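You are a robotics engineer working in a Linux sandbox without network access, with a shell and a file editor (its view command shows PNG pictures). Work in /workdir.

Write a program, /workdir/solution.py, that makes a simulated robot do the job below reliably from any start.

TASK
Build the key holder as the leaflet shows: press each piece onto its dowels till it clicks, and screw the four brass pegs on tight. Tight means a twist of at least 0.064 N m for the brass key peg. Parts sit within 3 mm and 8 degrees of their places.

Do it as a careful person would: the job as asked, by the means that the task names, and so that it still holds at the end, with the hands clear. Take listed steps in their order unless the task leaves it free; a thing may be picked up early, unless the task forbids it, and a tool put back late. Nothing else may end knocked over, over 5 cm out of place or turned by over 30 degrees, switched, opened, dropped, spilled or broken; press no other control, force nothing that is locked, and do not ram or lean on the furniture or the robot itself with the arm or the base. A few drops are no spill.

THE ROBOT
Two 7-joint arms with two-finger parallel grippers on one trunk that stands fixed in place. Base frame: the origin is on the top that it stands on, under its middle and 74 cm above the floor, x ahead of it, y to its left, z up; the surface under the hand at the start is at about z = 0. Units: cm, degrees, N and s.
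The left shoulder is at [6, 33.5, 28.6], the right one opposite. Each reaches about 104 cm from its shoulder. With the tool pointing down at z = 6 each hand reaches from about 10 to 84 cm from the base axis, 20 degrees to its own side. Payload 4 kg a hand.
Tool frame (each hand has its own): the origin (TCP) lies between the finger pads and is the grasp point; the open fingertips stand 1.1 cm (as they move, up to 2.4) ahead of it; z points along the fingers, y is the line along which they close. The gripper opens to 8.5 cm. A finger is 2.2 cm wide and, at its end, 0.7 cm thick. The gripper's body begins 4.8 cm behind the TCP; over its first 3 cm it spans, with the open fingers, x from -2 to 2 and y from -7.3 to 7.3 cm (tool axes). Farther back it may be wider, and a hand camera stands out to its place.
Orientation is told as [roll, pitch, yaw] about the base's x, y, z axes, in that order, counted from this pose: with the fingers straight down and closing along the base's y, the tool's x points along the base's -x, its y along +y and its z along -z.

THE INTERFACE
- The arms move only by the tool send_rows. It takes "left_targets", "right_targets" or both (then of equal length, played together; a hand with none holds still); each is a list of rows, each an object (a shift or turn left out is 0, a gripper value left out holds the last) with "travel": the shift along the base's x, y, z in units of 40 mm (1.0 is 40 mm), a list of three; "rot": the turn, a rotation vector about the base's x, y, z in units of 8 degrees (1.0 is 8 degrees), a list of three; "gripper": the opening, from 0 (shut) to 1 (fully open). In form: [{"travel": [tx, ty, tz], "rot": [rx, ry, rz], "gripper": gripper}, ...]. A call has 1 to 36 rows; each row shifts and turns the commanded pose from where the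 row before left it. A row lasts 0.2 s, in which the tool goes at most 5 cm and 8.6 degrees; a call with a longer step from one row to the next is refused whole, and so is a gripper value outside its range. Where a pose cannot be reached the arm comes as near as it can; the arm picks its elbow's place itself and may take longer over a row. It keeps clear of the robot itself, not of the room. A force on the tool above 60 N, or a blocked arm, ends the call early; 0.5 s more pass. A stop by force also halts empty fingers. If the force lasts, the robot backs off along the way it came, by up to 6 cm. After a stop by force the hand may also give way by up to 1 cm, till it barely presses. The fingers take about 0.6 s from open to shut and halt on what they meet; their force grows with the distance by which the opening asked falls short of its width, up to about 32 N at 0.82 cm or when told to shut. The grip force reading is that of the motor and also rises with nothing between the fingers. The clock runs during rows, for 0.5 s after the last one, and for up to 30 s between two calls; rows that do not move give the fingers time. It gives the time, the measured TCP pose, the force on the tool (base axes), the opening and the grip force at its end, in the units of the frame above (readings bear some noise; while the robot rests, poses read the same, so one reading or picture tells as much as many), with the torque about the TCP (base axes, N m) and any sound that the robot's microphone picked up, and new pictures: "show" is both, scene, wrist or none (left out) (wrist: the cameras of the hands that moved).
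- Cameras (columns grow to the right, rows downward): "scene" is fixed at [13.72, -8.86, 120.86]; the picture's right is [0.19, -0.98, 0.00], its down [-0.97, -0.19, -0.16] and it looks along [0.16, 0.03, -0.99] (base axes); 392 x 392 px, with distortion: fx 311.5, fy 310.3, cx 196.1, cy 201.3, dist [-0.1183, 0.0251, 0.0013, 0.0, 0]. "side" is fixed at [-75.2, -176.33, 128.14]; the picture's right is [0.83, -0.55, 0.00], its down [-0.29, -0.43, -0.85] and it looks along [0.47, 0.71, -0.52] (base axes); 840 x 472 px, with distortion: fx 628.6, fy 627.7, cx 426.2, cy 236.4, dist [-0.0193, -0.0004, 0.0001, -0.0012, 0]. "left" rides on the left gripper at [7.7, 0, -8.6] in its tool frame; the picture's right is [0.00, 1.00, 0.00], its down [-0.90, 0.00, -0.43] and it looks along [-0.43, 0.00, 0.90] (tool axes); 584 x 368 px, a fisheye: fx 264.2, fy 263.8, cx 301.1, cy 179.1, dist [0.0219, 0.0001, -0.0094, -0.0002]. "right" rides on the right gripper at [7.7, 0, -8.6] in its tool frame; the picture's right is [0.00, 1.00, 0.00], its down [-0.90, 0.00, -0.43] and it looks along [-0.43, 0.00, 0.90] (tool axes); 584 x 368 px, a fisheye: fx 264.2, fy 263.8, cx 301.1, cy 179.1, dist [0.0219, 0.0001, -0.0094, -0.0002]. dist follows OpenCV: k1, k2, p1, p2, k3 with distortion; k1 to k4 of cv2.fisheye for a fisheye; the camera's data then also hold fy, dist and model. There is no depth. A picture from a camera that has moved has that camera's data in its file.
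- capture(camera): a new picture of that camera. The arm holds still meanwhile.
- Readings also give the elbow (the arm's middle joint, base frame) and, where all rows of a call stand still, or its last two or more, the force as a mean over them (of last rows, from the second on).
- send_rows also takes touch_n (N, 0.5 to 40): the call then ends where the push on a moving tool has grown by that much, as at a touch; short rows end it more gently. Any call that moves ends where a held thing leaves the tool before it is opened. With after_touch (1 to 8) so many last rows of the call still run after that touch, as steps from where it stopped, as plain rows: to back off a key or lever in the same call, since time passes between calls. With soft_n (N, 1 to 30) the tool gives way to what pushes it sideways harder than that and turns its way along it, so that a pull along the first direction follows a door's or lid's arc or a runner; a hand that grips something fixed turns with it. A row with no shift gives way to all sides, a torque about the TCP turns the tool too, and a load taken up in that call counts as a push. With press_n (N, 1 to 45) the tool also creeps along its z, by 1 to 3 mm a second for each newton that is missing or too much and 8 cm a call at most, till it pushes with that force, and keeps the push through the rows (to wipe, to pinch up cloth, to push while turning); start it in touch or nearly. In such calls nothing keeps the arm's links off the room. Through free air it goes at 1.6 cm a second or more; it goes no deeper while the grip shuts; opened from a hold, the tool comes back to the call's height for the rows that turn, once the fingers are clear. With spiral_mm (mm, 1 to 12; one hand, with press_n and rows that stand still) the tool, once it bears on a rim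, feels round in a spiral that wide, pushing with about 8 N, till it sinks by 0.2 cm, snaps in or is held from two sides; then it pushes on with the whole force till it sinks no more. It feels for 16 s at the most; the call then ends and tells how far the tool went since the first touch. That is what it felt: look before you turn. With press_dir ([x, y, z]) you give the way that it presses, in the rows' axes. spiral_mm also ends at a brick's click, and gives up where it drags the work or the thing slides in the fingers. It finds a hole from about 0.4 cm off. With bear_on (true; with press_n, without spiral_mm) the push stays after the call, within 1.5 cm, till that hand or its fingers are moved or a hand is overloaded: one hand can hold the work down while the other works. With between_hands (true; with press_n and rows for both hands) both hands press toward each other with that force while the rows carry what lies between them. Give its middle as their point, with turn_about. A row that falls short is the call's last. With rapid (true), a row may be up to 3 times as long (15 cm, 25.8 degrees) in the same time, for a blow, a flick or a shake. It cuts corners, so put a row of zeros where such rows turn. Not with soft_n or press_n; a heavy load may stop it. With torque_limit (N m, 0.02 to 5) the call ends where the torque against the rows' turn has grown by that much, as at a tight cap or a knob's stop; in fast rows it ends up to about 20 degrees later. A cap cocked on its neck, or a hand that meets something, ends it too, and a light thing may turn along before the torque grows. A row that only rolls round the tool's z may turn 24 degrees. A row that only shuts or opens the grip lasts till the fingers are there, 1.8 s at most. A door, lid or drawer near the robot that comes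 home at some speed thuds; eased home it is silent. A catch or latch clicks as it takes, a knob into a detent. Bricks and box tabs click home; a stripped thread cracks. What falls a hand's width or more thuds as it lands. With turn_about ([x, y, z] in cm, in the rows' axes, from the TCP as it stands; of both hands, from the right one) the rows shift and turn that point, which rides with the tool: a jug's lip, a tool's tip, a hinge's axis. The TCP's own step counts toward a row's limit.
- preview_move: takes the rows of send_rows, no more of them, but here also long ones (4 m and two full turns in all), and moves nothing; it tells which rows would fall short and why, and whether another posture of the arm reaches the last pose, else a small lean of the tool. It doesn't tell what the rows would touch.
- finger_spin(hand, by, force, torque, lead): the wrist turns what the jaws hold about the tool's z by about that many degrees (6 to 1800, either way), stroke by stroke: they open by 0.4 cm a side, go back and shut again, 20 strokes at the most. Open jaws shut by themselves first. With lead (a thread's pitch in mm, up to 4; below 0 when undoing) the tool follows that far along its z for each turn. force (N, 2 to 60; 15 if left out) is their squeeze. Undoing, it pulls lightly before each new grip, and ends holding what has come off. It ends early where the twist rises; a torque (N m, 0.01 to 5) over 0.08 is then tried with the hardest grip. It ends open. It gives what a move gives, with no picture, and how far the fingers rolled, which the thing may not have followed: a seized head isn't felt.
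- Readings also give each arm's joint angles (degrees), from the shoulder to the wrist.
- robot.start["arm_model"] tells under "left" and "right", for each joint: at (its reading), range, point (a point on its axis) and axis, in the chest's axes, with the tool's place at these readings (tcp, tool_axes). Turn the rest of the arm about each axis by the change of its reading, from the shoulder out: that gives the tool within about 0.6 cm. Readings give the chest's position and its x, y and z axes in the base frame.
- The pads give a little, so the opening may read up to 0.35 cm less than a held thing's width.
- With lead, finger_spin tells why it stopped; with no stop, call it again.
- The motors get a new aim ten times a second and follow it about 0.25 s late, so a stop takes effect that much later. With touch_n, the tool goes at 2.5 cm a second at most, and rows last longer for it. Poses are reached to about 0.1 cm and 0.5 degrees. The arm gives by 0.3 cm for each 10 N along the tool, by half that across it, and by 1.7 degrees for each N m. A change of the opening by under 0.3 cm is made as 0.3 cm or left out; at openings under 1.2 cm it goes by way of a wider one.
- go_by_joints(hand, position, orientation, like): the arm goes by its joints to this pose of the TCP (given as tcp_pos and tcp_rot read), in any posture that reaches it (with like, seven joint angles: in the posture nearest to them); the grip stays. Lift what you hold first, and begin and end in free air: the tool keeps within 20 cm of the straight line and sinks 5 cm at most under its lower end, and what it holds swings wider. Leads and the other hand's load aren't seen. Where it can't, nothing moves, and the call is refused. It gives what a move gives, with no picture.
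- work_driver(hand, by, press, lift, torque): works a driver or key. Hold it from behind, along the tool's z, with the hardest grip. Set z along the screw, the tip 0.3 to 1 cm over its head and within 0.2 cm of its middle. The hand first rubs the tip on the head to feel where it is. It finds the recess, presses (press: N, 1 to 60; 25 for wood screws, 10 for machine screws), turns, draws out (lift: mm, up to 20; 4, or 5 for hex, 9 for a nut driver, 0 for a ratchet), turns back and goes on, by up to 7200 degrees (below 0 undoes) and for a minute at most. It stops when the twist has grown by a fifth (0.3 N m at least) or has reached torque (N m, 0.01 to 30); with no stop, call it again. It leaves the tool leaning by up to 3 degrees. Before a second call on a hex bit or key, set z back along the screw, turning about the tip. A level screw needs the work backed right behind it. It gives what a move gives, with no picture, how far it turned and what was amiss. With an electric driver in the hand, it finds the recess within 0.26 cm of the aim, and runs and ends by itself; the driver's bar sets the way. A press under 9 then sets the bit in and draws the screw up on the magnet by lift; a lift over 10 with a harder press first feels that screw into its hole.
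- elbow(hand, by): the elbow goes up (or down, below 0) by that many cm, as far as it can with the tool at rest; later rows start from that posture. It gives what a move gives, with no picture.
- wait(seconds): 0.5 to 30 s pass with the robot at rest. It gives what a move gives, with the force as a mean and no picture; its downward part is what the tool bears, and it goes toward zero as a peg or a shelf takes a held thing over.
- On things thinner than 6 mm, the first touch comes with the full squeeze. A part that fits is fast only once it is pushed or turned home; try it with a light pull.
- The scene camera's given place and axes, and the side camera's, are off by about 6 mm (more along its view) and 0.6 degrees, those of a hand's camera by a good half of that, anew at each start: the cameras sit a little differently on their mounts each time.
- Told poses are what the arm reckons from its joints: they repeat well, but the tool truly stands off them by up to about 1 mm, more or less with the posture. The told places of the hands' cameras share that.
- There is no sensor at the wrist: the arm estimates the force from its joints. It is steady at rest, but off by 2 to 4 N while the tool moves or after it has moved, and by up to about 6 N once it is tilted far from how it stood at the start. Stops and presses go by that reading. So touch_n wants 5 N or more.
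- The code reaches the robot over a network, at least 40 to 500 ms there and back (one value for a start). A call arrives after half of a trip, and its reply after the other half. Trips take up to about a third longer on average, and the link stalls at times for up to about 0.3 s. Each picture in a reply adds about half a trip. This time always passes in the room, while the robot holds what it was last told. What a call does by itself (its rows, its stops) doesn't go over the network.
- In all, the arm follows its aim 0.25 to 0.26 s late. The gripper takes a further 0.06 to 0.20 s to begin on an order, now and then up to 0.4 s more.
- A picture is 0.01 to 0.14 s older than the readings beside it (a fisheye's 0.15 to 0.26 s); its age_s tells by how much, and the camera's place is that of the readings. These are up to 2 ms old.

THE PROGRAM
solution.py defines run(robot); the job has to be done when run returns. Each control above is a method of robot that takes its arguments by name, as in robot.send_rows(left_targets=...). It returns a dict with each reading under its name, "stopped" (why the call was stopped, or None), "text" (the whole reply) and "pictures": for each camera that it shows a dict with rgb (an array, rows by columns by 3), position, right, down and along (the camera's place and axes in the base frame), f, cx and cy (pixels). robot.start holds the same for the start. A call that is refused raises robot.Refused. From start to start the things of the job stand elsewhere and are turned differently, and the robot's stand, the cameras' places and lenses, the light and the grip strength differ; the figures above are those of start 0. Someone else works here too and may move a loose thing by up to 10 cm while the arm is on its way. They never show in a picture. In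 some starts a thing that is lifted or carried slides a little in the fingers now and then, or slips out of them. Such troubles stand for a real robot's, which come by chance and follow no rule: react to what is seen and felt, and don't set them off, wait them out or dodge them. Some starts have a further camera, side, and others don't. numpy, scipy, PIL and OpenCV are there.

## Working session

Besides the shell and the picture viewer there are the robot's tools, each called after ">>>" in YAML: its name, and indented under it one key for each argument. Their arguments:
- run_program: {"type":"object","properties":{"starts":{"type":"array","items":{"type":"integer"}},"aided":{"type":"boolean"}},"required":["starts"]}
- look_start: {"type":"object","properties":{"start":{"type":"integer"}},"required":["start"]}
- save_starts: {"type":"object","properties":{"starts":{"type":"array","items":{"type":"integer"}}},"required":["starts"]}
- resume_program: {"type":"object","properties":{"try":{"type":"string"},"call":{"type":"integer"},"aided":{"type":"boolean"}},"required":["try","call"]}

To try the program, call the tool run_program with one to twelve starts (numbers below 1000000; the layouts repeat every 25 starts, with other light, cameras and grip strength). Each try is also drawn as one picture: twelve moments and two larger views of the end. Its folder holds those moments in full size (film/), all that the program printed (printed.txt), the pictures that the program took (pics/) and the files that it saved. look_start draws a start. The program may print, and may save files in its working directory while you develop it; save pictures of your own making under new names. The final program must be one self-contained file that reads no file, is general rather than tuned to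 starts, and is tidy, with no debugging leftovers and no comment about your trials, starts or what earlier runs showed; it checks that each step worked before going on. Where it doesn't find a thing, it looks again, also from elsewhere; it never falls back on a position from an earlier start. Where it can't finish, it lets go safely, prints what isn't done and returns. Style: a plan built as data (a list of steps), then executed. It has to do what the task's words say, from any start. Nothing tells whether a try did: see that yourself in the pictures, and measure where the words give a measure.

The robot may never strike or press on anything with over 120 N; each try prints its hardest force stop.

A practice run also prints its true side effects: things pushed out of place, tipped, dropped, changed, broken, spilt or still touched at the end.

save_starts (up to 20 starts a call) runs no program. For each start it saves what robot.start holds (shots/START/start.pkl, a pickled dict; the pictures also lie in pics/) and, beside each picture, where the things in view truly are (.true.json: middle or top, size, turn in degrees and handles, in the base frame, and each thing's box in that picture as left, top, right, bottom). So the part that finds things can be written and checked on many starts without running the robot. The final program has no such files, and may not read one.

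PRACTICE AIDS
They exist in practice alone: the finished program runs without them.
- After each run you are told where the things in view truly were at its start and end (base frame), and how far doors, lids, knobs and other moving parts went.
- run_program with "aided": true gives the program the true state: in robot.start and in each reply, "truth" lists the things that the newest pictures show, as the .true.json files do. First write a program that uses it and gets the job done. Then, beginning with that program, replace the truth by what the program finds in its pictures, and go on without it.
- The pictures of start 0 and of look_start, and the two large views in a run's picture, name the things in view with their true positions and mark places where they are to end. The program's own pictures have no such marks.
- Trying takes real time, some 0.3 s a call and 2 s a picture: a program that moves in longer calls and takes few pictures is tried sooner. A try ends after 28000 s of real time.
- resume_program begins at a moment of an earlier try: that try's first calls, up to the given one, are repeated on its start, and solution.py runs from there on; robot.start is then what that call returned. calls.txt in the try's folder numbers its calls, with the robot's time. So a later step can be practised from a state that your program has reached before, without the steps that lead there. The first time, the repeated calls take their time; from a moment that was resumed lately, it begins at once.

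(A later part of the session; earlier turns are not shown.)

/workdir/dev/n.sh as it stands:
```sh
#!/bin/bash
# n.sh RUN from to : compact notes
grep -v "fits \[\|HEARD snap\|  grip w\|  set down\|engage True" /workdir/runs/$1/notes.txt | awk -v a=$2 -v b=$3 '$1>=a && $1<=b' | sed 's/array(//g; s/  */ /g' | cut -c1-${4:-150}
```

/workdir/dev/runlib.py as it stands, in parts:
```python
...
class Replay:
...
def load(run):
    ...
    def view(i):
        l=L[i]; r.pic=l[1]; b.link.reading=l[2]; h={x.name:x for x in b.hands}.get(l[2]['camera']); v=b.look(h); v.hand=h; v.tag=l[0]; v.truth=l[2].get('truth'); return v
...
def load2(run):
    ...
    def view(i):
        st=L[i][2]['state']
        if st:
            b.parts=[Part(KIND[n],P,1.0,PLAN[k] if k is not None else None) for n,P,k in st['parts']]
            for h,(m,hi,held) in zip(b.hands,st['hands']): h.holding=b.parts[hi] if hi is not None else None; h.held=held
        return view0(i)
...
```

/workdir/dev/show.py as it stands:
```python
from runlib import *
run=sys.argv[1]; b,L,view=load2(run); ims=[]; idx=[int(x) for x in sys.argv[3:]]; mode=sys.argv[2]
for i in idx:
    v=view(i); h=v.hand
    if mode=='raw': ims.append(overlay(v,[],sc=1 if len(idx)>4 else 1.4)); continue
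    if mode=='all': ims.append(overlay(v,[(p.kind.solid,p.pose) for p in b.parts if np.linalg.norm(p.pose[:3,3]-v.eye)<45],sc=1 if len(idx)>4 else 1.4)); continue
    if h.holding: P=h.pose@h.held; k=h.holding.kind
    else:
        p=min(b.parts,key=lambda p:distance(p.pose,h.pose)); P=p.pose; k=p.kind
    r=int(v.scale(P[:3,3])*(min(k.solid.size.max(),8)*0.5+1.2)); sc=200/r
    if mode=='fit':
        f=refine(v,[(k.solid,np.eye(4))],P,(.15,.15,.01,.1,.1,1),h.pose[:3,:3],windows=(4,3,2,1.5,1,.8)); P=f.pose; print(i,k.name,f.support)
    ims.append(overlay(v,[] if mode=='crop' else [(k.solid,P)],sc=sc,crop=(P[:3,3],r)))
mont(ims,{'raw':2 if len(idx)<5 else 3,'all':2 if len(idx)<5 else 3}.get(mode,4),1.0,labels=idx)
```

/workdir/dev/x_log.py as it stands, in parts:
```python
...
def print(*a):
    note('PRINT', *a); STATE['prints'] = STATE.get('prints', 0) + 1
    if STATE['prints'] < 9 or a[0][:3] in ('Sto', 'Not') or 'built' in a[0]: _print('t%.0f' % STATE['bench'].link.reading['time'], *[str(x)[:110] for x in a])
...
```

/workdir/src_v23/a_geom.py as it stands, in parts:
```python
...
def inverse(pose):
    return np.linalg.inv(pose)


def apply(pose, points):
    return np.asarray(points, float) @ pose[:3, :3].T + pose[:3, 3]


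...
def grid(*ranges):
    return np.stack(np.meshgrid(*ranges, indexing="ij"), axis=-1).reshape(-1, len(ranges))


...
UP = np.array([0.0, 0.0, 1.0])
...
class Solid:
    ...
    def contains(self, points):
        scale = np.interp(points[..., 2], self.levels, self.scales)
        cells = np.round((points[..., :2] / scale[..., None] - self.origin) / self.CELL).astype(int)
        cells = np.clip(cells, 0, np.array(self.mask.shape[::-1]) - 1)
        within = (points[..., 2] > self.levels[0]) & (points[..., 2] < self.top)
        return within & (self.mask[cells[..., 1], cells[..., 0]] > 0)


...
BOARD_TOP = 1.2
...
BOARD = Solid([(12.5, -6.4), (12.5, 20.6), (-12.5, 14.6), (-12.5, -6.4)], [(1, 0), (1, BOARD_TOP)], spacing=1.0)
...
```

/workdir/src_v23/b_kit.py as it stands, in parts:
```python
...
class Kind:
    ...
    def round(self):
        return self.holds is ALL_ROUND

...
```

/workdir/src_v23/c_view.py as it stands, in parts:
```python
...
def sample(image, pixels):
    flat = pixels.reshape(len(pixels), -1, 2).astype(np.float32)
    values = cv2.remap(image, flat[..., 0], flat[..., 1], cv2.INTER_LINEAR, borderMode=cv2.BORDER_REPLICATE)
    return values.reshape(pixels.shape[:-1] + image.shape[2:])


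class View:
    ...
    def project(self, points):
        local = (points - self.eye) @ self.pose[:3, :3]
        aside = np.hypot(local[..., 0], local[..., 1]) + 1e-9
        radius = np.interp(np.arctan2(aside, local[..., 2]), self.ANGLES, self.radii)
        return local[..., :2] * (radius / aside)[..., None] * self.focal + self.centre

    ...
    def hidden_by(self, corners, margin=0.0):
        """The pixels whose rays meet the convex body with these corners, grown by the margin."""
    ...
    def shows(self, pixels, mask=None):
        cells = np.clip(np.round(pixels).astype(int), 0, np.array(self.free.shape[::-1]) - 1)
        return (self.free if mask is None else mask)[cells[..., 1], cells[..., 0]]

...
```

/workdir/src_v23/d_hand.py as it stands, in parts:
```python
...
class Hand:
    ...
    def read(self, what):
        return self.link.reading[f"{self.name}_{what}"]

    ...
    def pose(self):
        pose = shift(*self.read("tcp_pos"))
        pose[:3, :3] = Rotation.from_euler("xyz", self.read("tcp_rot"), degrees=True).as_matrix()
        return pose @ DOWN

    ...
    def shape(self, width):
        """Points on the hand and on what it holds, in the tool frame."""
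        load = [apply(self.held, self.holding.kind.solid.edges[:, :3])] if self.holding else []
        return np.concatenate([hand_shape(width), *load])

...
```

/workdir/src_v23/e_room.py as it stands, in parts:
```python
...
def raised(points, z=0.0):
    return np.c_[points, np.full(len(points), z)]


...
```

```bash
cd /workdir/dev && export OMP_NUM_THREADS=1 OPENBLAS_NUM_THREADS=1 && cat > t106.py <<'E'
from runlib import *
import multiprocessing as mp
def detail(v):
    g=np.log(v.image.mean(axis=2)+25); return g-cv2.GaussianBlur(g,(0,0),3)
def one(run):
    out=[]
    try: b,L,view=load2(run)
    except Exception as e: return [f'{run} {e!r}']
    i=0
    while i<len(L)-1:
        if L[i][0]==L[i+1][0]=='comes_off' and L[i][2]['camera']==L[i+1][2]['camera']:
            n=L[i][2]['camera']; dz=L[i+1][2][n+'_tcp_pos'][2]-L[i][2][n+'_tcp_pos'][2]
            if 0.4<dz<1.0 and L[i+1][2]['call']-L[i][2]['call']<=3:
                before=view(i); h=before.hand; part=h.holding; pose=h.pose
                if part is None: i+=1; continue
                before.free&=~before.hidden_by(part.corners,0.7)
                pts=raised(pose[:2,3]+grid(*[np.arange(-7,7,0.1)]*2),BOARD_TOP-0.01)
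                pts=pts[BOARD.contains(apply(inverse(b.board),pts))&before.shows(before.project(pts))]
                after=view(i+1); pts=pts[after.shows(after.project(pts))][None]
                if not pts.size: out.append(f'{run} {i} nopoints'); i+=2; continue
                old=[np.abs(sample(after.image,v.project(pts))-sample(before.image,before.project(pts))).mean() for v in (after,before)]
                A=sample(detail(before),before.project(pts))[0]; D=detail(after)
                new=[np.corrcoef(A,sample(D,after.project(pts+z*UP))[0])[0,1] for z in np.arange(-0.1,0.81,0.1)]
                T=[{t['name']:t['centre'][2] for t in L[k][2]['truth'] or []} for k in (i,i+1)]
                tr=[round(T[1][k]-T[0][k],1) for k in T[0] if k in T[1] and k.split()[-1] in('window','door') and k.split()[-1]!=part.kind.name]
                out.append('%s %3d %-9s n%5d old %5.1f %5.1f %s new z%.1f %s truth %s'%(run,i,part.kind.name,pts.shape[1],*old,'off ' if old[0]<old[1] else 'FAST',np.argmax(new)*0.1-0.1,' '.join('%2d'%(x*100) for x in new),tr))
                i+=1
        i+=1
    return out
if __name__=='__main__':
    runs=sorted(os.path.basename(os.path.dirname(f)) for f in glob.glob('../runs/*/notes.txt') if 'comes_off' in open(f).read() and int(os.path.basename(os.path.dirname(f))[:3])>=28)
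    with mp.Pool(os.cpu_count()) as p:
        for o in p.imap(one,runs):
            for l in o: print(l,flush=True)
E
nproc; time python t106.py
```

```text
1
032_start33  24 window    n 5967 old   8.3  13.3 off  new z0.0 85 92 90 80 67 52 39 28 20 14 truth []
032_start36  22 window    n 7727 old  11.4  15.0 off  new z0.0 90 94 83 63 43 25 10  0 -8 -13 truth []
032_start38  22 window    n 7548 old   9.1  13.2 off  new z-0.1 93 93 81 62 42 23  8 -1 -9 -14 truth []
033_start39  21 window    n 8052 old   4.0   9.8 off  new z0.0 91 95 84 64 43 25 10  0 -6 -10 truth []
033_start41  19 window    n 7350 old   9.8  13.6 off  new z0.0 85 88 78 59 39 22 11  4  0 -2 truth []
033_start41  96 cheese    n 6865 old  10.0   7.8 FAST new z0.5 24 27 34 48 64 78 83 78 65 49 truth []
033_start42  97 shelf     n12756 old  11.1  22.0 off  new z-0.1 66 41 12 -10 -22 -26 -24 -20 -11  0 truth []
033_start46  21 window    n 7751 old   8.5  12.1 off  new z0.0 83 85 78 63 48 33 22 12  4 -1 truth []
037_start1000  29 window    n 4751 old   5.6  16.1 off  new z0.0 82 92 83 61 35 20 14 12 12  9 truth []
037_start1008  55 mortar    n 9556 old   5.6  12.2 off  new z0.0 89 91 77 56 37 23 16 14 14 16 truth []
037_start50  20 window    n 7775 old  22.1  24.6 off  new z0.0 89 91 81 62 43 27 16  8  3  0 truth []
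037_start52  22 window    n 7848 old   2.7  10.3 off  new z0.0 92 94 84 66 45 25  9 -1 -9 -12 truth []
037_start72  84 shelf     n 9216 old   9.7   4.1 FAST new z0.5 -16 -5 12 36 63 84 90 78 53 25 truth []
043_start1028  21 window    n 7517 old   3.2   8.8 off  new z0.0 77 83 80 71 59 44 30 17  7  0 truth []
043_start2009  59 mortar    n 9406 old  10.8  16.6 off  new z0.0 82 85 78 63 46 29 17 10  8  8 truth []
043_start2017  24 window    n 5156 old  15.4  20.7 off  new z0.1 82 89 90 87 81 74 65 55 44 33 truth []
043_start2017  29 window    n 4630 old   9.6  14.7 off  new z0.0 78 88 84 69 47 28 16 11 10  8 truth []
043_start2052  20 window    n 7794 old  19.3  22.6 off  new z0.0 84 91 80 59 39 23 13  6  2 -1 truth []
043_start2079  32 brass peg n 8458 old   7.7  17.6 off  new z0.0 75 89 84 66 34  3 -13 -19 -17 -13 truth []
043_start2091  22 window    n 7715 old  15.9  18.2 off  new z0.1 52 64 69 68 62 51 37 23  9  0 truth []
049_start11  22 window    n 7672 old   7.3  13.4 off  new z0.0 82 93 85 64 41 22  9  2  0 -3 truth [0.0]
049_start11  28 window    n 5191 old  14.7   5.7 FAST new z0.8 31 23 14  8  9 17 29 47 68 80 truth [0.0]
049_start11  30 window    n 5257 old  13.3   6.2 FAST new z0.8 21 13  9  7 12 22 39 59 75 80 truth [0.0]
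049_start11  32 window    n 7297 old  17.2  13.4 FAST new z0.7 -14 -14 -11 -2 12 35 63 86 91 75 truth [0.0]
049_start11  34 window    n 7320 old  10.2   4.5 FAST new z0.8 -6 -8 -9 -7 -1 12 36 64 85 88 truth [0.0]
049_start11  47 brass peg n 4161 old  11.7   9.3 FAST new z0.7 38 39 40 43 49 58 69 78 81 74 truth [0.3, 0.2]
049_start11  51 brass peg n 4096 old  11.1   6.9 FAST new z0.8 33 42 50 57 63 69 74 81 88 92 truth [0.3, 0.2]
049_start11  62 brass peg n 7468 old  10.0   5.1 FAST new z0.6 18 25 32 39 50 65 81 88 84 70 truth [0.3, 0.2]
049_start11  66 brass peg n 7209 old  15.5  12.6 FAST new z0.7 21 22 22 22 25 36 54 73 83 80 truth [0.4, 0.2]
049_start11  77 brass peg n 7364 old   5.3  11.9 off  new z-0.1 84 79 68 54 42 33 26 22 19 16 truth [0.0, 0.0]
049_start11  85 brass peg n 7310 old  14.5  12.8 FAST new z0.6 26 30 36 43 54 65 73 76 73 64 truth [0.4, 0.2]
049_start11  89 brass peg n 7195 old  17.4  16.4 FAST new z0.5 41 47 54 63 73 80 81 78 73 66 truth [0.4, 0.2]
049_start11 105 sieve     n 8114 old   4.9  16.1 off  new z-0.1 93 90 73 52 33 18  8  2  0  0 truth [0.0, 0.0]
049_start11 113 sieve     n 8199 old  20.0  24.9 off  new z-0.1 92 90 82 72 65 60 57 53 49 45 truth [0.0, 0.0]
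049_start11 134 pot       n12316 old  14.3   4.6 FAST new z0.8 -5  0  8 17 24 31 41 58 73 78 truth [0.2, 0.2]
049_start11 136 pot       n12369 old  13.5   4.5 FAST new z0.8 -3  0  2  7 14 24 41 62 79 79 truth [0.2, 0.2]
049_start11 138 pot       n10236 old   5.9  10.2 off  new z-0.1 92 88 74 55 39 26 18 14 10  8 truth [0.0, 0.0]
049_start11 141 pot       n11200 old   4.8  10.0 off  new z-0.1 90 90 78 60 41 26 16 11  9 10 truth [0.0, 0.0]
049_start11 164 pot       n 8575 old   5.4  14.5 off  new z0.0 88 92 80 49 26 14  5  1  1  1 truth [0.0, 0.0]
049_start11 181 roof      n 4627 old  15.2   7.4 FAST new z0.5  8 21 38 57 77 89 90 79 59 37 truth [0.3, 0.6]
049_start11 183 roof      n 4724 old  19.6  10.4 FAST new z0.5  3 19 38 59 77 91 93 83 66 45 truth [0.3, 0.5]
049_start11 185 roof      n 5352 old  21.6  15.0 FAST new z0.5 13 18 26 38 56 76 89 85 70 53 truth [0.3, 0.5]
049_start11 187 roof      n 5276 old  14.5   9.1 FAST new z0.5 23 29 39 53 72 88 93 83 63 44 truth [0.4, 0.7]
049_start11 201 stove     n 7073 old   4.7  11.6 off  new z0.0 87 91 84 67 45 27 17 12 10 10 truth [0.0, 0.0]
049_start11 212 ledge     n 8736 old  14.6   3.9 FAST new z0.8 -3 -2 -2 -2  0  8 26 53 77 84 truth [0.4, 0.2]
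049_start11 214 ledge     n 8865 old  17.8   9.6 FAST new z0.8 -6 -6 -7 -8 -8 -3 12 37 59 66 truth [0.3, 0.1]
049_start11 216 ledge     n 8768 old  12.7   8.8 FAST new z0.7 -13 -9 -1  8 22 38 52 61 63 59 truth [0.6, 0.5]
049_start11 218 ledge     n 9001 old   9.6   5.1 FAST new z0.8 -7 -3  3 13 26 39 52 61 68 71 truth [0.5, 0.2]
049_start17  22 window    n 6034 old   8.8   6.2 FAST new z0.4 51 53 56 60 65 68 66 59 48 35 truth [0.0]
049_start17  24 window    n 5982 old  10.2   4.5 FAST new z0.6 43 45 48 52 55 62 69 72 69 62 truth [0.0]
049_start17  26 window    n 7417 old  19.9  16.6 FAST new z0.7  5  4  1  0  3 20 46 71 84 81 truth [0.0]
049_start17  28 window    n 7316 old  14.2  11.5 FAST new z0.7 12 13 13 15 21 39 64 85 86 71 truth [0.0]
049_start17  38 door      n 4719 old   8.9   7.5 FAST new z0.8  7  9 13 18 24 32 41 52 69 90 truth [0.7]
049_start17  40 door      n 4640 old   7.3   7.4 off  new z0.6 19 26 35 46 60 74 84 89 86 75 truth [0.6]
049_start3019  23 window    n 7304 old  18.4  14.6 FAST new z0.8 -3 -1  0  3  7 12 25 48 78 95 truth [0.0]
049_start3019  25 window    n 7271 old   7.2   1.6 FAST new z0.8  1  1  1  0  2 11 29 54 76 84 truth [0.0]
049_start3019  30 door      n 4661 old   3.5   7.3 off  new z-0.1 65 63 59 52 47 50 59 64 57 23 truth [0.0]
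049_start3019  52 brass peg n 7869 old   9.0   4.3 FAST new z0.8  8  9 11 14 17 20 25 46 81 86 truth [0.2, 0.2]
049_start3019  54 brass peg n 7883 old  12.7  11.2 FAST new z0.8 12 14 18 23 31 40 48 57 76 88 truth [0.3, 0.2]
049_start3019  56 brass peg n 3998 old   8.4   3.7 FAST new z0.5 56 60 67 74 81 86 89 88 84 78 truth [0.3, 0.2]
049_start3019  74 brass peg n 9847 old   8.3   4.7 FAST new z0.6 16 23 32 44 59 75 87 89 78 61 truth [0.5, 0.3]
049_start3019  76 brass peg n 9818 old   9.9   7.4 FAST new z0.6 17 26 36 48 60 73 83 86 78 63 truth [0.5, 0.4]
049_start3019  78 brass peg n 7084 old  11.2   7.9 FAST new z0.5 33 39 47 58 71 84 93 91 81 66 truth [0.5, 0.3]
049_start3019 122 mortar    n 9827 old   5.6  12.1 off  new z0.0 81 85 77 61 43 30 22 19 18 18 truth [0.0, 0.0]
049_start3019 135 pot       n 8881 old  10.9  27.0 off  new z0.0 81 87 70 45 25 14  7  7  8  5 truth [0.0, 0.0]
049_start3019 155 ledge     n 9259 old  13.3   4.7 FAST new z0.8 -8 -8 -7 -3  5 21 43 63 78 79 truth [0.7, 0.5]
049_start3019 169 water jar n 7164 old   6.1  15.5 off  new z-0.1 80 66 43 19  0 -11 -15 -14 -8 -1 truth [0.0, 0.0]
049_start3019 172 water jar n 7325 old   7.9  15.6 off  new z-0.1 75 62 40 16 -3 -14 -17 -12 -3  8 truth [0.0, 0.0]
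049_start3019 178 water jar n 7381 old   6.9  15.3 off  new z-0.1 76 71 52 29  8 -3 -9 -11 -11 -5 truth [0.0, 0.0]
049_start3019 181 water jar n 7249 old   9.9  17.4 off  new z-0.1 67 50 28  8 -5 -15 -18 -16 -9  1 truth [0.0, 0.0]
049_start3019 187 water jar n 7655 old   7.2  16.3 off  new z-0.1 82 70 46 18 -4 -18 -23 -20 -10  2 truth [0.0, 0.0]
049_start3019 190 water jar n 7395 old   9.2  17.8 off  new z-0.1 73 73 59 38 17  0 -10 -16 -15 -7 truth [0.0, 0.0]
049_start3019 196 water jar n11568 old   6.3  15.9 off  new z-0.1 84 72 47 20  2 -2  0  9 13 12 truth [0.0, 0.0]
049_start3019 199 water jar n11614 old  12.4  18.5 off  new z0.0 50 68 67 47 23  6 -1  0  8 12 truth [0.0, 0.0]
049_start3019 206 water jar n11484 old   6.1  14.1 off  new z-0.1 82 67 41 16  0 -6 -5  0  0 -4 truth [0.0, 0.0]
049_start3019 209 water jar n10665 old   9.2  15.8 off  new z-0.1 41 25  1 -19 -30 -28 -13  6 17 14 truth [0.0, 0.0]
049_start3019 216 water jar n 6790 old  10.8  18.3 off  new z-0.1 49 22  0 -12 -15 -13 -6  3 13 17 truth [0.0, 0.0]
049_start3019 220 water jar n 6716 old   7.7  17.4 off  new z-0.1 77 59 30  7 -4 -7 -3  5 17 23 truth [0.0, 0.0]
049_start3019 222 water jar n 6819 old   7.8  17.8 off  new z-0.1 78 69 46 21  4 -3 -4  0  9 19 truth [0.0, 0.0]
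049_start3019 229 water jar n 6813 old   6.2  16.0 off  new z0.0 53 66 64 45 20 -2 -16 -20 -17 -6 truth [0.0, 0.0]
049_start4  56 brass peg n 7414 old  10.4   5.8 FAST new z0.6 26 31 35 41 50 61 73 78 75 66 truth [0.7, 0.7]
049_start4  60 brass peg n 6131 old  14.3  12.0 FAST new z0.7 22 27 34 41 49 58 68 77 79 68 truth [0.7, 0.7]
049_start4 108 shelf     n 9525 old   5.3  13.7 off  new z-0.1 92 83 66 46 28 12  2 -3 -5 -5 truth [0.0, 0.0]
049_start4 128 water jar n 7760 old  20.8  11.6 FAST new z0.8 -4 -2 -3 -7 -11 -12 -7  2 17 34 truth [0.5, 0.9]
049_start4 130 water jar n 7646 old  14.9   5.4 FAST new z0.6 -5 -11 -15 -12 -2 18 45 64 63 41 truth [0.4, 0.6]
049_start4 139 cheese    n 5209 old  11.8   3.9 FAST new z0.6 -11 -14 -13 -3 15 42 70 82 67 33 truth [0.2, 0.3]
049_start4 141 cheese    n 5176 old  17.7  14.3 FAST new z0.7 -16 -19 -21 -17 -2 21 53 78 80 57 truth [0.2, 0.3]
049_start4 143 cheese    n 5497 old  13.6   3.2 FAST new z0.7 -10 -18 -27 -29 -18  2 34 69 85 68 truth [0.2, 0.2]
049_start4 145 cheese    n 5131 old  13.1   2.7 FAST new z0.7 -10 -22 -36 -40 -28 -2 38 78 89 61 truth [0.2, 0.2]
real	0m12.450s
user	0m20.474s
sys	0m1.807s
```

```bash
cd /workdir/dev && export OMP_NUM_THREADS=1 OPENBLAS_NUM_THREADS=1 && ./n.sh 049_start3019 230 300 170; echo; grep -n "shelf" ../runs/049_start3019/notes.txt | cut -c1-170 | head -20; python show.py 049_start3019 raw 30 31
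```

```text
 230 c126 p25 press {'press_n': 44} went [0.03 0.01 0.05] -0.11 F [-7.0, -6.4, 43.2] 
 239 c131 p25 press {'press_n': 44} went [0.05 0. 0.04] 0.09 F [-5.7, -8.1, 44.9] 
 240 c132 p25 take window fit right at [38.99 -7.54 2. ] r42 t128 l2 w4.20 -> [39.08 -7.45 2. ] t128 c-1.7
 252 c141 p27 comes_off False
 255 c144 p28 seated True 0.92/1.00 [ 0. -0.01 -0. 0. 0. 0.09]
 258 c147 p29 sight door ('0.88', [-0.07, -0.05, -0. ]), '')
 258 c147 p29 take door fit left at [26.49 52.96 0.8 ] r29 t161 l0 w4.20 -> [30.48 -7.43 2. ] t239 c-1.8
 265 c150 p29 comes_off True
 278 c157 p30 PRINT Trying again, as the door does not sit in the fingers as it was taken.
 282 c161 p32 comes_off True
 288 c165 p32 PRINT Trying again, as the door slipped out of the fingers.
 295 c170 p33 board 0.81 [0.01 0.16 0.18 0.06] [ 0.07 0.04 -0.15]
 295 c170 p33 board 0.37 [0.51 0.58 0.47 0.42] [ 0.36 -0.15 -0.05]
 295 c170 p33 board 0.33 [1.3 1.19 1.09 1.18] [ 0.9 -0.35 0.02]
 295 c171 p34 TEST righted [('e door', [47.2, 11.5, 0.8], 0), ('window', [39.1, -7.5, 2.0], 0)]
 295 c171 p34 search door

448:2260 c1170 p160   sight shelf ('0.79', array([ 0.13,  0.13, -0.  ]), '')
449:2260 c1170 p160 take shelf hand over right at [22.18 32.99  0.7 ] r66 t320 l0 w2.60 c9.5
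454:2316 c1197 p162   sight shelf ('0.82', array([0.08, 0.1 , 0.  ]), '')
455:2316 c1197 p162 take shelf fit right at [43.62 24.05  1.3 ] r67 t238 l0 w1.40 -> [34.7   8.16  2.5 ] t144 c-0.4
465:2349 c1222 p164 take shelf fit right at [34.74  8.21  2.5 ] r48 t144 l0 w1.40 -> [34.7   8.16  2.5 ] t144 c-0.4
468:2361 c1231 p165 TEST displaced by shelf 122 0.8 [('e door', [30.6, -7.5, 2.0], 0), ('window', [39.2, -7.5, 2.0], 0)]
963:4358 c2164 p293 CHECK ['shelf [ 1.   -0.26  0.  ] 0', 'water jar [ 3.8  19.44 -1.2 ] 72', 'cheese [-18.21 -44.56  -1.2 ] 0']
```

View /workdir/pics/m.png

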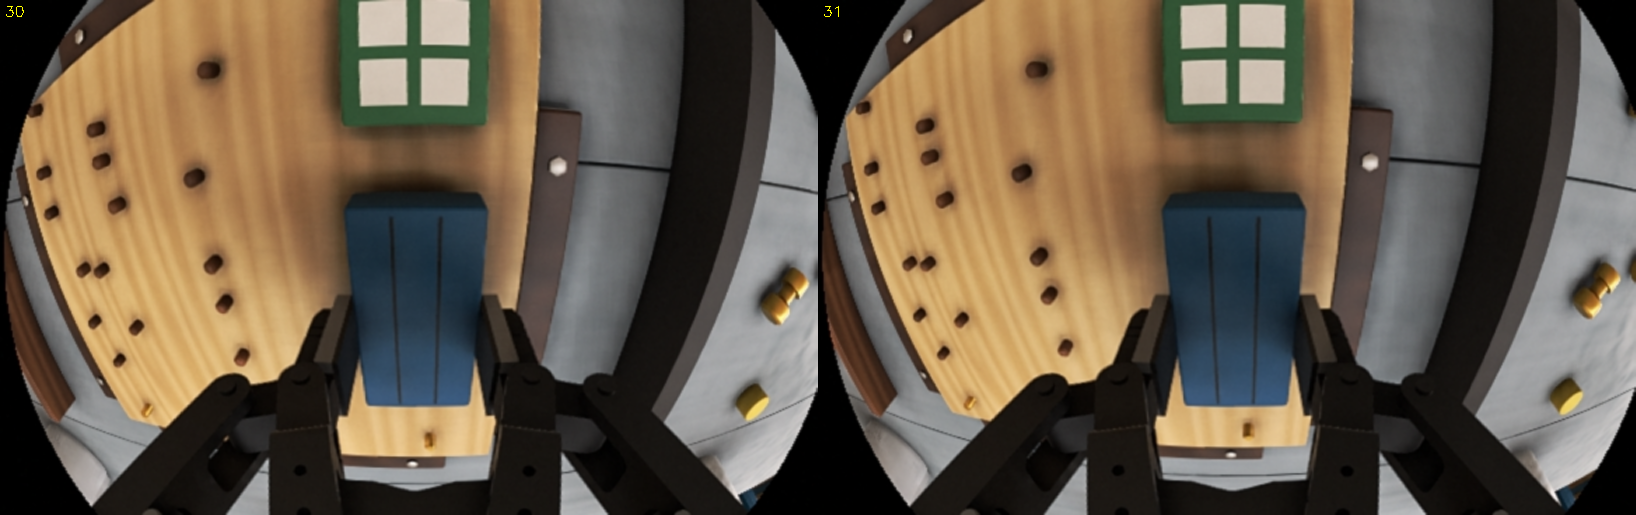

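```bash
cd /workdir/dev && export OMP_NUM_THREADS=1 OPENBLAS_NUM_THREADS=1 && ./n.sh 049_start3019 2100 2460 190; python - <<'E'
import pickle
L=pickle.load(open('../runs/049_start3019/log.pkl','rb'))
for i in range(150,175):
    print(i,round(L[i][2]['time']),[(t['name'][-6:],t['centre'],t.get('tilt'),t['yaw']) for t in L[i][2]['truth'] if t['name'].split()[-1] in ('window','shelf','ledge')])
E
```

```text
2106 c1067 p149 line_up held [-0.04 0.02 -0. -0. 0. 0.07] miss [-0.06 -0.11 1.18 -0.2 0.11 0.22]
2119 c1077 p149 lower h0.00 F [-1.6, -0.1, 2.7]
2121 c1078 p149 press {'press_n': 14} went [ 0.01 -0.02 0.12] -0.00 F [-4.8, -1.2, 12.1] 
2124 c1081 p150 seated True 0.96/0.58 [ 0. 0.03 -0. -0. 0. -0.13]
2132 c1087 p151 sight ledge ('0.79', [-0.04, -0.15, 0. ]), '')
2132 c1087 p151 take ledge fit left at [29.48 21.73 1.6 ] r30 t196 l0 w1.40 -> [25.49 0.98 2.8 ] t152 c-0.5
2139 c1090 p151 comes_off True
2148 c1097 p152 line_up held [ 0.08 0.11 -0. 0. 0. 0.02] miss [-0.08 -0.34 2.53 0.39 0.06 0.37]
2160 c1107 p152 lower h0.52 F [-0.2, 0.5, -3.0]
2163 c1108 p152 press {'press_n': 14, 'spiral_mm': 2.5} went [-0.02 -0.01 0.63] -0.00 F [-0.2, -0.1, -1.0] : SANK
2165 c1109 p152 press {'press_n': 20} went [ 0.01 -0. 0.01] -0.00 F [-2.5, 4.4, 20.3] 
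2165 c1109 p152 TEST setback on pins ledge
2165 c1109 p152 PRINT Trying again, as TEST.
2167 c1112 p153 comes_off False
2178 c1119 p154 board 0.24 [-0.14 0.18 0.06 -0.19] [-0.68 0.87 -8.12]
2178 c1119 p154 board 0.23 [-0.06 0.34 0.72 0.41] [-0.44 0.97 -8.39]
2178 c1119 p154 board 0.25 [0.6 0.53 0.67 0.72] [-0.39 1.18 -5.81]
2178 c1120 p155 TEST righted [('e door', [30.5, -7.4, 2.0], 0), ('window', [39.1, -7.5, 2.0], 0)]
2185 c1124 p155 take ledge fit left at [25.49 0.98 2.8 ] r41 t152 l0 w1.40 -> [25.49 0.98 2.8 ] t152 c-0.5
2195 c1132 p157 comes_off False
2197 c1133 p157 press {'press_n': 20} went [-0.01 -0.07 0.14] 0.10 F [-2.1, 5.4, 19.0] 
2207 c1138 p157 caught True
2210 c1140 p157 push_home ledge
2218 c1145 p157 press {'press_n': 32} went [0.03 0. 0.02] -0.00 F [-4.7, 6.3, 33.1] 
2226 c1150 p157 press {'press_n': 44} went [-0. 0.01 0.03] -0.00 F [-4.3, 6.6, 43.6] 
2234 c1155 p157 press {'press_n': 44} went [0.01 0. 0.03] -0.00 F [-3.9, 12.4, 43.8] 
2236 c1156 p157 take ledge fit left at [25.57 0.95 2.8 ] r41 t151 l0 w1.40 -> [25.49 0.98 2.8 ] t152 c-0.5
2245 c1162 p158 comes_off False
2248 c1165 p159 seated True 0.82/0.73 [ 0. -0.02 -0. 0. -0. -0.01]
2260 c1170 p160 sight shelf ('0.79', [ 0.13, 0.13, -0. ]), '')
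2260 c1170 p160 take shelf hand over right at [22.18 32.99 0.7 ] r66 t320 l0 w2.60 c9.5
2268 c1174 p160 comes_off True
2281 c1179 p161 holes False
2316 c1197 p162 sight shelf ('0.82', [0.08, 0.1 , 0. ]), '')
2316 c1197 p162 take shelf fit right at [43.62 24.05 1.3 ] r67 t238 l0 w1.40 -> [34.7 8.16 2.5 ] t144 c-0.4
2323 c1201 p162 comes_off True
2331 c1206 p163 line_up held [-0.06 0.05 -0. -0. -0. -0.04] miss [-0.02 -0.1 1.11 -0.46 -0.45 -0.43]
2342 c1216 p163 lower h0.56 F [0.5, 0.0, -0.2]
2345 c1217 p163 press {'press_n': 14, 'spiral_mm': 2.5} went [-0.03 0.05 0.71] 0.10 F [0.0, 0.3, -0.4] ): SANK
2347 c1220 p164 seated True 0.80/1.00 [-0. 0.03 -0. -0. 0. 0.13]
2349 c1222 p164 take shelf fit right at [34.74 8.21 2.5 ] r48 t144 l0 w1.40 -> [34.7 8.16 2.5 ] t144 c-0.4
2356 c1226 p164 HEARD pop
2361 c1231 p165 TEST displaced by shelf 122 0.8 [('e door', [30.6, -7.5, 2.0], 0), ('window', [39.2, -7.5, 2.0], 0)]
2365 c1234 p166 board 0.24 [-0.32 -0.3 -0.13 -0.14] [-0.68 0.88 -7.72]
2365 c1234 p166 board 0.24 [-0.1 -0.22 0.26 0.36] [-5.98 -0.1 0.18]
2365 c1234 p166 board 0.23 [1.11 1.03 1.17 1.23] [-0.76 0.85 -7.8 ]
2365 c1235 p167 TEST righted [('e door', [30.6, -7.5, 2.0], 0), ('window', [39.2, -7.5, 2.0], 0)]
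2370 c1238 p168 sight water jar ('0.72', [-0.2 , -0.05, -0. ]), '')
2370 c1238 p168 take water jar fit right at [ 39.42 -44.65 1. ] r35 t117 l0 w3.00 -> [37.4 5.76 2.2 ] t231 c-1.8
2377 c1242 p168 comes_off True
2385 c1247 p169 line_up held [-0.01 -0.12 -0. -0. 0. 1.08] miss [-0.24 0.09 3.06 -0.24 0.03 -0.98]
2391 c1252 p169 lower h2.72 F [-0.7, 0.3, -2.1]
2398 c1253 p169 press {'press_n': 14, 'spiral_mm': 2.5} went [-0.27 -0.8 0.65] -0.40 F [-1.2, -1.2, 11.6] 
2402 c1257 p171 comes_off True
2403 c1258 p171 engage False
2403 c1258 p171 comes_off True
2406 c1261 p172 line_up held [-0.01 -0.01 0. -0. 0. 0.19] miss [-0.35 -0.12 2.93 -0.55 0.18 -0.59]
2412 c1266 p172 lower h2.04 F [1.2, 0.1, 1.4]
2429 c1267 p172 press {'press_n': 14, 'spiral_mm': 2.5} went [ 0.23 -0.02 -0. ] -1.10 F [0.3, 3.2, 4.4] 
2433 c1271 p174 comes_off True
2434 c1272 p174 engage False
2434 c1272 p174 PRINT Trying again, as the water jar does not find its dowels.
2434 c1272 p174 comes_off True
2449 c1281 p175 board 0.24 [-0.42 -0.68 -0.41 -0.2 ] [-1.04 0.78 -7.85]
2449 c1281 p175 board 0.23 [0.3 0.36 0.51 0.46] [-0.44 1.15 -7.82]
2449 c1281 p175 board 0.24 [0.4 0.53 0.83 0.74] [-0.42 1.26 -5.55]
2449 c1282 p176 TEST righted [('e door', [30.5, -7.4, 2.0], 0), ('window', [39.1, -7.4, 2.0], 0)]
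150 2132 [(' ledge', [29.5, 21.9, 1.6], 0, -7.0), (' shelf', [22.1, 32.9, 0.7], 90, 115.0), ('window', [39.1, -7.5, 2.0], 0, 90.0)]
151 2148 [(' ledge', [25.2, 0.9, 5.4], 0, -90.0), (' shelf', [22.1, 32.9, 0.7], 90, 115.0), ('window', [39.1, -7.5, 2.0], 0, 90.0)]
152 2165 [(' ledge', [25.6, 1.0, 2.8], 0, -90.0), (' shelf', [22.1, 32.9, 0.7], 90, 115.0), ('window', [39.1, -7.5, 2.0], 0, 90.0)]
153 2178 [(' ledge', [25.6, 1.0, 2.8], 0, -90.0), (' shelf', [22.1, 32.9, 0.7], 90, 115.0), ('window', [39.1, -7.5, 2.0], 0, 90.0)]
154 2178 [(' ledge', [25.6, 1.0, 2.8], 0, -90.0), (' shelf', [22.1, 32.9, 0.7], 90, 115.0), ('window', [39.1, -7.5, 2.0], 0, 90.0)]
155 2190 [(' ledge', [25.5, 1.0, 2.8], 0, -90.0), (' shelf', [22.1, 32.9, 0.7], 90, 115.0), ('window', [39.1, -7.5, 2.0], 0, 90.0)]
156 2194 [(' ledge', [25.5, 1.0, 3.5], 1, -90.0), (' shelf', [22.1, 32.9, 0.7], 90, 115.0), ('window', [39.1, -7.5, 2.5], 1, 90.0)]
157 2241 [(' ledge', [25.6, 0.9, 2.8], 0, -90.0), (' shelf', [22.1, 32.9, 0.7], 90, 115.0), ('window', [39.2, -7.5, 2.0], 0, 90.0)]
158 2248 [(' ledge', [25.5, 0.9, 2.8], 0, -90.0), (' shelf', [22.1, 32.9, 0.7], 90, 115.0), ('window', [39.1, -7.5, 2.0], 0, 90.0)]
159 2260 [(' ledge', [25.5, 0.9, 2.8], 0, -90.0), (' shelf', [22.1, 32.9, 0.7], 90, 115.0), ('window', [39.1, -7.5, 2.0], 0, 90.0)]
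160 2281 [(' ledge', [25.5, 0.9, 2.8], 0, -90.0), (' shelf', [38.0, 0.0, 10.5], 45, -100.0), ('window', [39.1, -7.5, 2.0], 0, 90.0)]
161 2316 [(' ledge', [25.5, 0.9, 2.8], 0, -90.0), (' shelf', [43.6, 24.0, 1.3], 0, 0.0), ('window', [39.1, -7.5, 2.0], 0, 90.0)]
162 2331 [(' ledge', [25.5, 0.9, 2.8], 0, -90.0), (' shelf', [34.7, 8.2, 3.8], 0, 89.0), ('window', [39.1, -7.5, 2.0], 0, 90.0)]
163 2347 [(' ledge', [25.5, 0.9, 2.8], 0, -90.0), (' shelf', [34.7, 8.2, 2.5], 0, 90.0), ('window', [39.1, -7.4, 2.0], 0, 90.0)]
164 2361 [(' ledge', [25.6, 0.9, 2.8], 0, -90.0), (' shelf', [36.0, 8.6, 2.9], 18, 87.0), ('window', [39.2, -7.5, 2.0], 0, 90.0)]
165 2365 [(' ledge', [25.6, 0.9, 2.8], 0, -90.0), (' shelf', [36.0, 8.6, 2.9], 18, 87.0), ('window', [39.2, -7.5, 2.0], 0, 90.0)]
166 2365 [(' ledge', [25.6, 0.9, 2.8], 0, -90.0), (' shelf', [36.0, 8.6, 2.9], 18, 87.0), ('window', [39.2, -7.5, 2.0], 0, 90.0)]
167 2370 [(' ledge', [25.6, 0.9, 2.8], 0, -90.0), (' shelf', [36.0, 8.6, 2.9], 18, 87.0), ('window', [39.2, -7.5, 2.0], 0, 90.0)]
168 2385 [(' ledge', [25.6, 0.9, 2.8], 0, -90.0), (' shelf', [36.0, 8.6, 2.9], 18, 87.0), ('window', [39.2, -7.5, 2.0], 0, 90.0)]
169 2398 [(' ledge', [25.5, 1.0, 2.8], 0, -90.0), (' shelf', [36.3, 8.8, 2.7], 91, 90.0), ('window', [39.1, -7.4, 2.0], 0, 90.0)]
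170 2402 [(' ledge', [25.5, 1.0, 2.8], 0, -90.0), (' shelf', [36.3, 8.8, 2.7], 88, 88.0), ('window', [39.1, -7.4, 2.0], 0, 90.0)]
171 2406 [(' ledge', [25.5, 1.0, 2.8], 0, -90.0), (' shelf', [36.3, 8.8, 2.7], 88, 88.0), ('window', [39.1, -7.4, 2.0], 0, 90.0)]
172 2429 [(' ledge', [25.5, 1.0, 2.8], 0, -90.0), (' shelf', [36.3, 9.0, 2.8], 90, 92.0), ('window', [39.1, -7.4, 2.0], 0, 90.0)]
173 2433 [(' ledge', [25.5, 1.0, 2.8], 0, -90.0), (' shelf', [36.1, 8.9, 2.6], 70, 90.0), ('window', [39.1, -7.4, 2.0], 0, 90.0)]
174 2449 [(' ledge', [25.5, 1.0, 2.8], 0, -90.0), (' shelf', [36.1, 8.9, 2.6], 70, 90.0), ('window', [39.1, -7.4, 2.0], 0, 90.0)]
```

```bash
cd /workdir && ls runs/045_start3022 | head; cat runs/045_start3022/printed.txt | cut -c1-330; grep -n -i "block" runs/04[345]*/calls.txt | cut -c1-260 | head; grep -il "block" runs/0[34]*/printed.txt
```

```text
calls.txt
film
film.png
pics
printed.txt
solution.py
Looking from elsewhere: the right hand finds no free way.
Looking from elsewhere: the left hand finds no free way.
Trying again, as the left hand did not get there: stopped in row 6 (left hand): the arm was blocked (arm near the robot's body); the commanded pose is now the measured one.
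Trying again, as the ledge does not sit in the fingers as it was taken.
Trying again, as the fingers met something by the ledge.
The ledge is not where it was.
Trying again, as the fingers did not get the ledge as meant.
The ledge is not where it was.
The key holder is built.
runs/045_start3022/printed.txt
```

```bash
cd /workdir && cat src/bb_gripper.py | sed -n 1,93p; grep -n "def distance" -A4 src/a_geom.py; grep -n "def alike" -A5 src/a_geom.py
```

```text
# ---------------------------------------------------------------------------------------------
# The gripper's shape, in the tool frame
# ---------------------------------------------------------------------------------------------

CAMERA = np.array([7.7, 0.0, -8.6])


def fingertip(width):
    """How far the fingertips stand ahead of the TCP at this opening."""
    return math.sqrt(5.72 ** 2 - (width / 2 - 0.5) ** 2) - 3.27


def box(xs, ys, zs):
    return np.array([(x, y, z) for x in xs for y in ys for z in zs], float)


def gripper_pieces(width):
    """The corners of the palm and of each finger's pad and links."""
    half, tip = width / 2, fingertip(width)
    finger = [(1.1, [(half, tip), (half + 0.75, tip), (half + 0.8, tip - 3.8), (half, tip - 3.8)]),
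              (0.8, [(half + 0.7, tip - 1.3), (half + 1.25, tip - 1.4), (half + 1.5, tip - 3.8), (half + 0.7, tip - 3.8)]),
              (1.4, [(half + 0.2, tip - 3.7), (half + 1.5, tip - 3.7), (half + 3.2, tip - 4.7), (half + 3.2, tip - 5.6),
                     (6.8, -8.8), (3.0, -8.8), (half + 0.2, tip - 4.9)]),
              (1.95, [(half + 0.1, tip - 4.1), (half + 1.2, tip - 4.0), (half + 1.4, tip - 4.8), (2.0, -8.0), (0.7, -7.6)])]
    pieces = [np.array([(x, side * y, z) for x in (-thick, thick) for y, z in outline])
              for side in (-1, 1) for thick, outline in finger]
    return [*pieces, np.r_[box((-3.1, 3.1), (-3.6, 3.6), (-10, -6.6)), box((-2, 2), (-2, 2), [-4.8])]]


def drum(radius, low, high, x=0.0, y=0.0):
    return np.array([(*corner, z) for corner in circle(radius, x, y, 12) for z in (low, high)])


def limb(radius, start, end):
    """The corners of a rounded rod."""
    ball = radius * unit(np.r_[np.eye(3), -np.eye(3), box((-1, 1), (-1, 1), (-1, 1))])
    return np.r_[start + ball, end + ball]


def filled(corners, spacing):
    """Points on the surface of the convex body with these corners."""
    points = []
    for a, b, c in corners[ConvexHull(corners).simplices]:
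        count = math.ceil(max(np.linalg.norm([b - a, c - a, c - b], axis=1)) / spacing)
        shares = np.array([(i, j) for i in range(count + 1) for j in range(count + 1 - i)]) / count
        points.append(a + shares @ np.array([b - a, c - a]))
    points = np.concatenate([corners, *points])
    first = np.unique(np.round(points / (0.7 * spacing)), axis=0, return_index=True)[1]
    return np.r_[corners, points[first]]


WRIST_PIECES = [drum(3.9, -26, -10), drum(5.0, -35, -26), box((-5.6, 3), (-2, 2), (-12, -8.3)),
                box((3, 9.7), (-2, 2), (-12, -8.2)), box((3, 7.4), (-4.7, 4.7), (-16.7, -13.8))]
WRIST_SHAPE = np.concatenate([filled(piece, 1.5) for piece in WRIST_PIECES])


def hand_shape(width):
    """Points on the fingers, the camera and the wrist."""
    return rounded_hand_shape(math.ceil(width * 5) / 5)


@lru_cache(maxsize=None)
def rounded_hand_shape(width):
    pieces = gripper_pieces(width)
    return np.concatenate([WRIST_SHAPE, *(filled(piece, 0.4 if piece[:, 2].min() > -3 else 1.0) for piece in pieces)])


class Hull:
    """A convex obstacle."""

    def __init__(self, corners):
        self.corners = corners
        self.planes = np.unique(np.round(ConvexHull(corners).equations, 4), axis=0)
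        self.low, self.high = corners.min(axis=0), corners.max(axis=0)

    def gaps(self, points):
        return (points @ self.planes[:, :3].T + self.planes[:, 3]).max(axis=1)


def gaps(points, hulls, enough=2.0):
    """The gap between the points and each of the obstacles, as far as it is below enough."""
    found, low, high = np.full(len(hulls), enough), points.min(axis=0) - enough, points.max(axis=0) + enough
    for index, hull in enumerate(hulls):
        if (low < hull.high).all() and (high > hull.low).all():
            near = points[((points > hull.low - enough) & (points < hull.high + enough)).all(axis=1)]
            found[index] = hull.gaps(near).min(initial=enough)
    return found


def clearance(points, hulls, enough=2.0):
    return gaps(points, hulls, enough).min(initial=enough)
81:def distance(pose, other):
82-    """How far apart two poses are on the table."""
83-    return float(np.linalg.norm(pose[:2, 3] - other[:2, 3]))
84-
85-
86:def alike(pose, other):
87-    """Whether two poses are much the same, apart from their height."""
88-    return distance(pose, other) < 3 and np.linalg.norm(difference(pose, other)[3:]) < 14
89-
90-
91-def spun(pose, angle):
```

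```bash
cd /workdir && head -50 runs/045_start3022/calls.txt | cut -c1-200; grep -n "stop" runs/045_start3022/calls.txt | cut -c1-160 | head -20; cat dev/e_peek.py; grep -l "near the robot\|was blocked" runs/*/printed.txt runs/*/notes.txt 2>/dev/null
```

```text
1 0.3 s capture
2 1.0 s capture
3 1.8 s capture
4 3.5 s preview_move
5 7.5 s send_rows
6 7.9 s capture
7 9.1 s preview_move
8 13.3 s send_rows
9 13.7 s capture
10 14.7 s preview_move
11 17.9 s send_rows
12 18.4 s capture
13 19.4 s preview_move
14 23.1 s send_rows
15 23.6 s preview_move
16 31.8 s send_rows
17 34.1 s send_rows
18 34.7 s capture
19 35.8 s preview_move
20 39.3 s send_rows
21 39.8 s capture
22 40.9 s preview_move
23 44.4 s send_rows
24 44.8 s capture
25 46.7 s preview_move
26 51.6 s send_rows
27 52.1 s capture
28 52.9 s preview_move
29 56.7 s send_rows
30 57.2 s preview_move
31 63.4 s send_rows
32 63.9 s capture
33 64.9 s preview_move
34 68.0 s send_rows
35 68.4 s preview_move
36 72.2 s send_rows
37 72.6 s capture
38 73.6 s preview_move
39 79.7 s send_rows
40 80.2 s preview_move
41 86.5 s send_rows
42 87.0 s capture
43 87.9 s preview_move
44 91.2 s send_rows
45 91.6 s preview_move
46 95.1 s send_rows
47 95.6 s capture
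48 96.3 s preview_move
49 101.9 s send_rows
50 102.3 s capture
def run(robot):
    r = robot.start
    print({k: v for k, v in r.items() if k.startswith('right_') or k in ('stopped', 'heard', 'time')})
    r = robot.capture(camera='right')
    for t in r.get('truth') or []:
        if 'peg' in t['name'] or 'door' in t['name']: print(t['name'], t['centre'], t.get('tilt'))
runs/045_start3022/printed.txt
```

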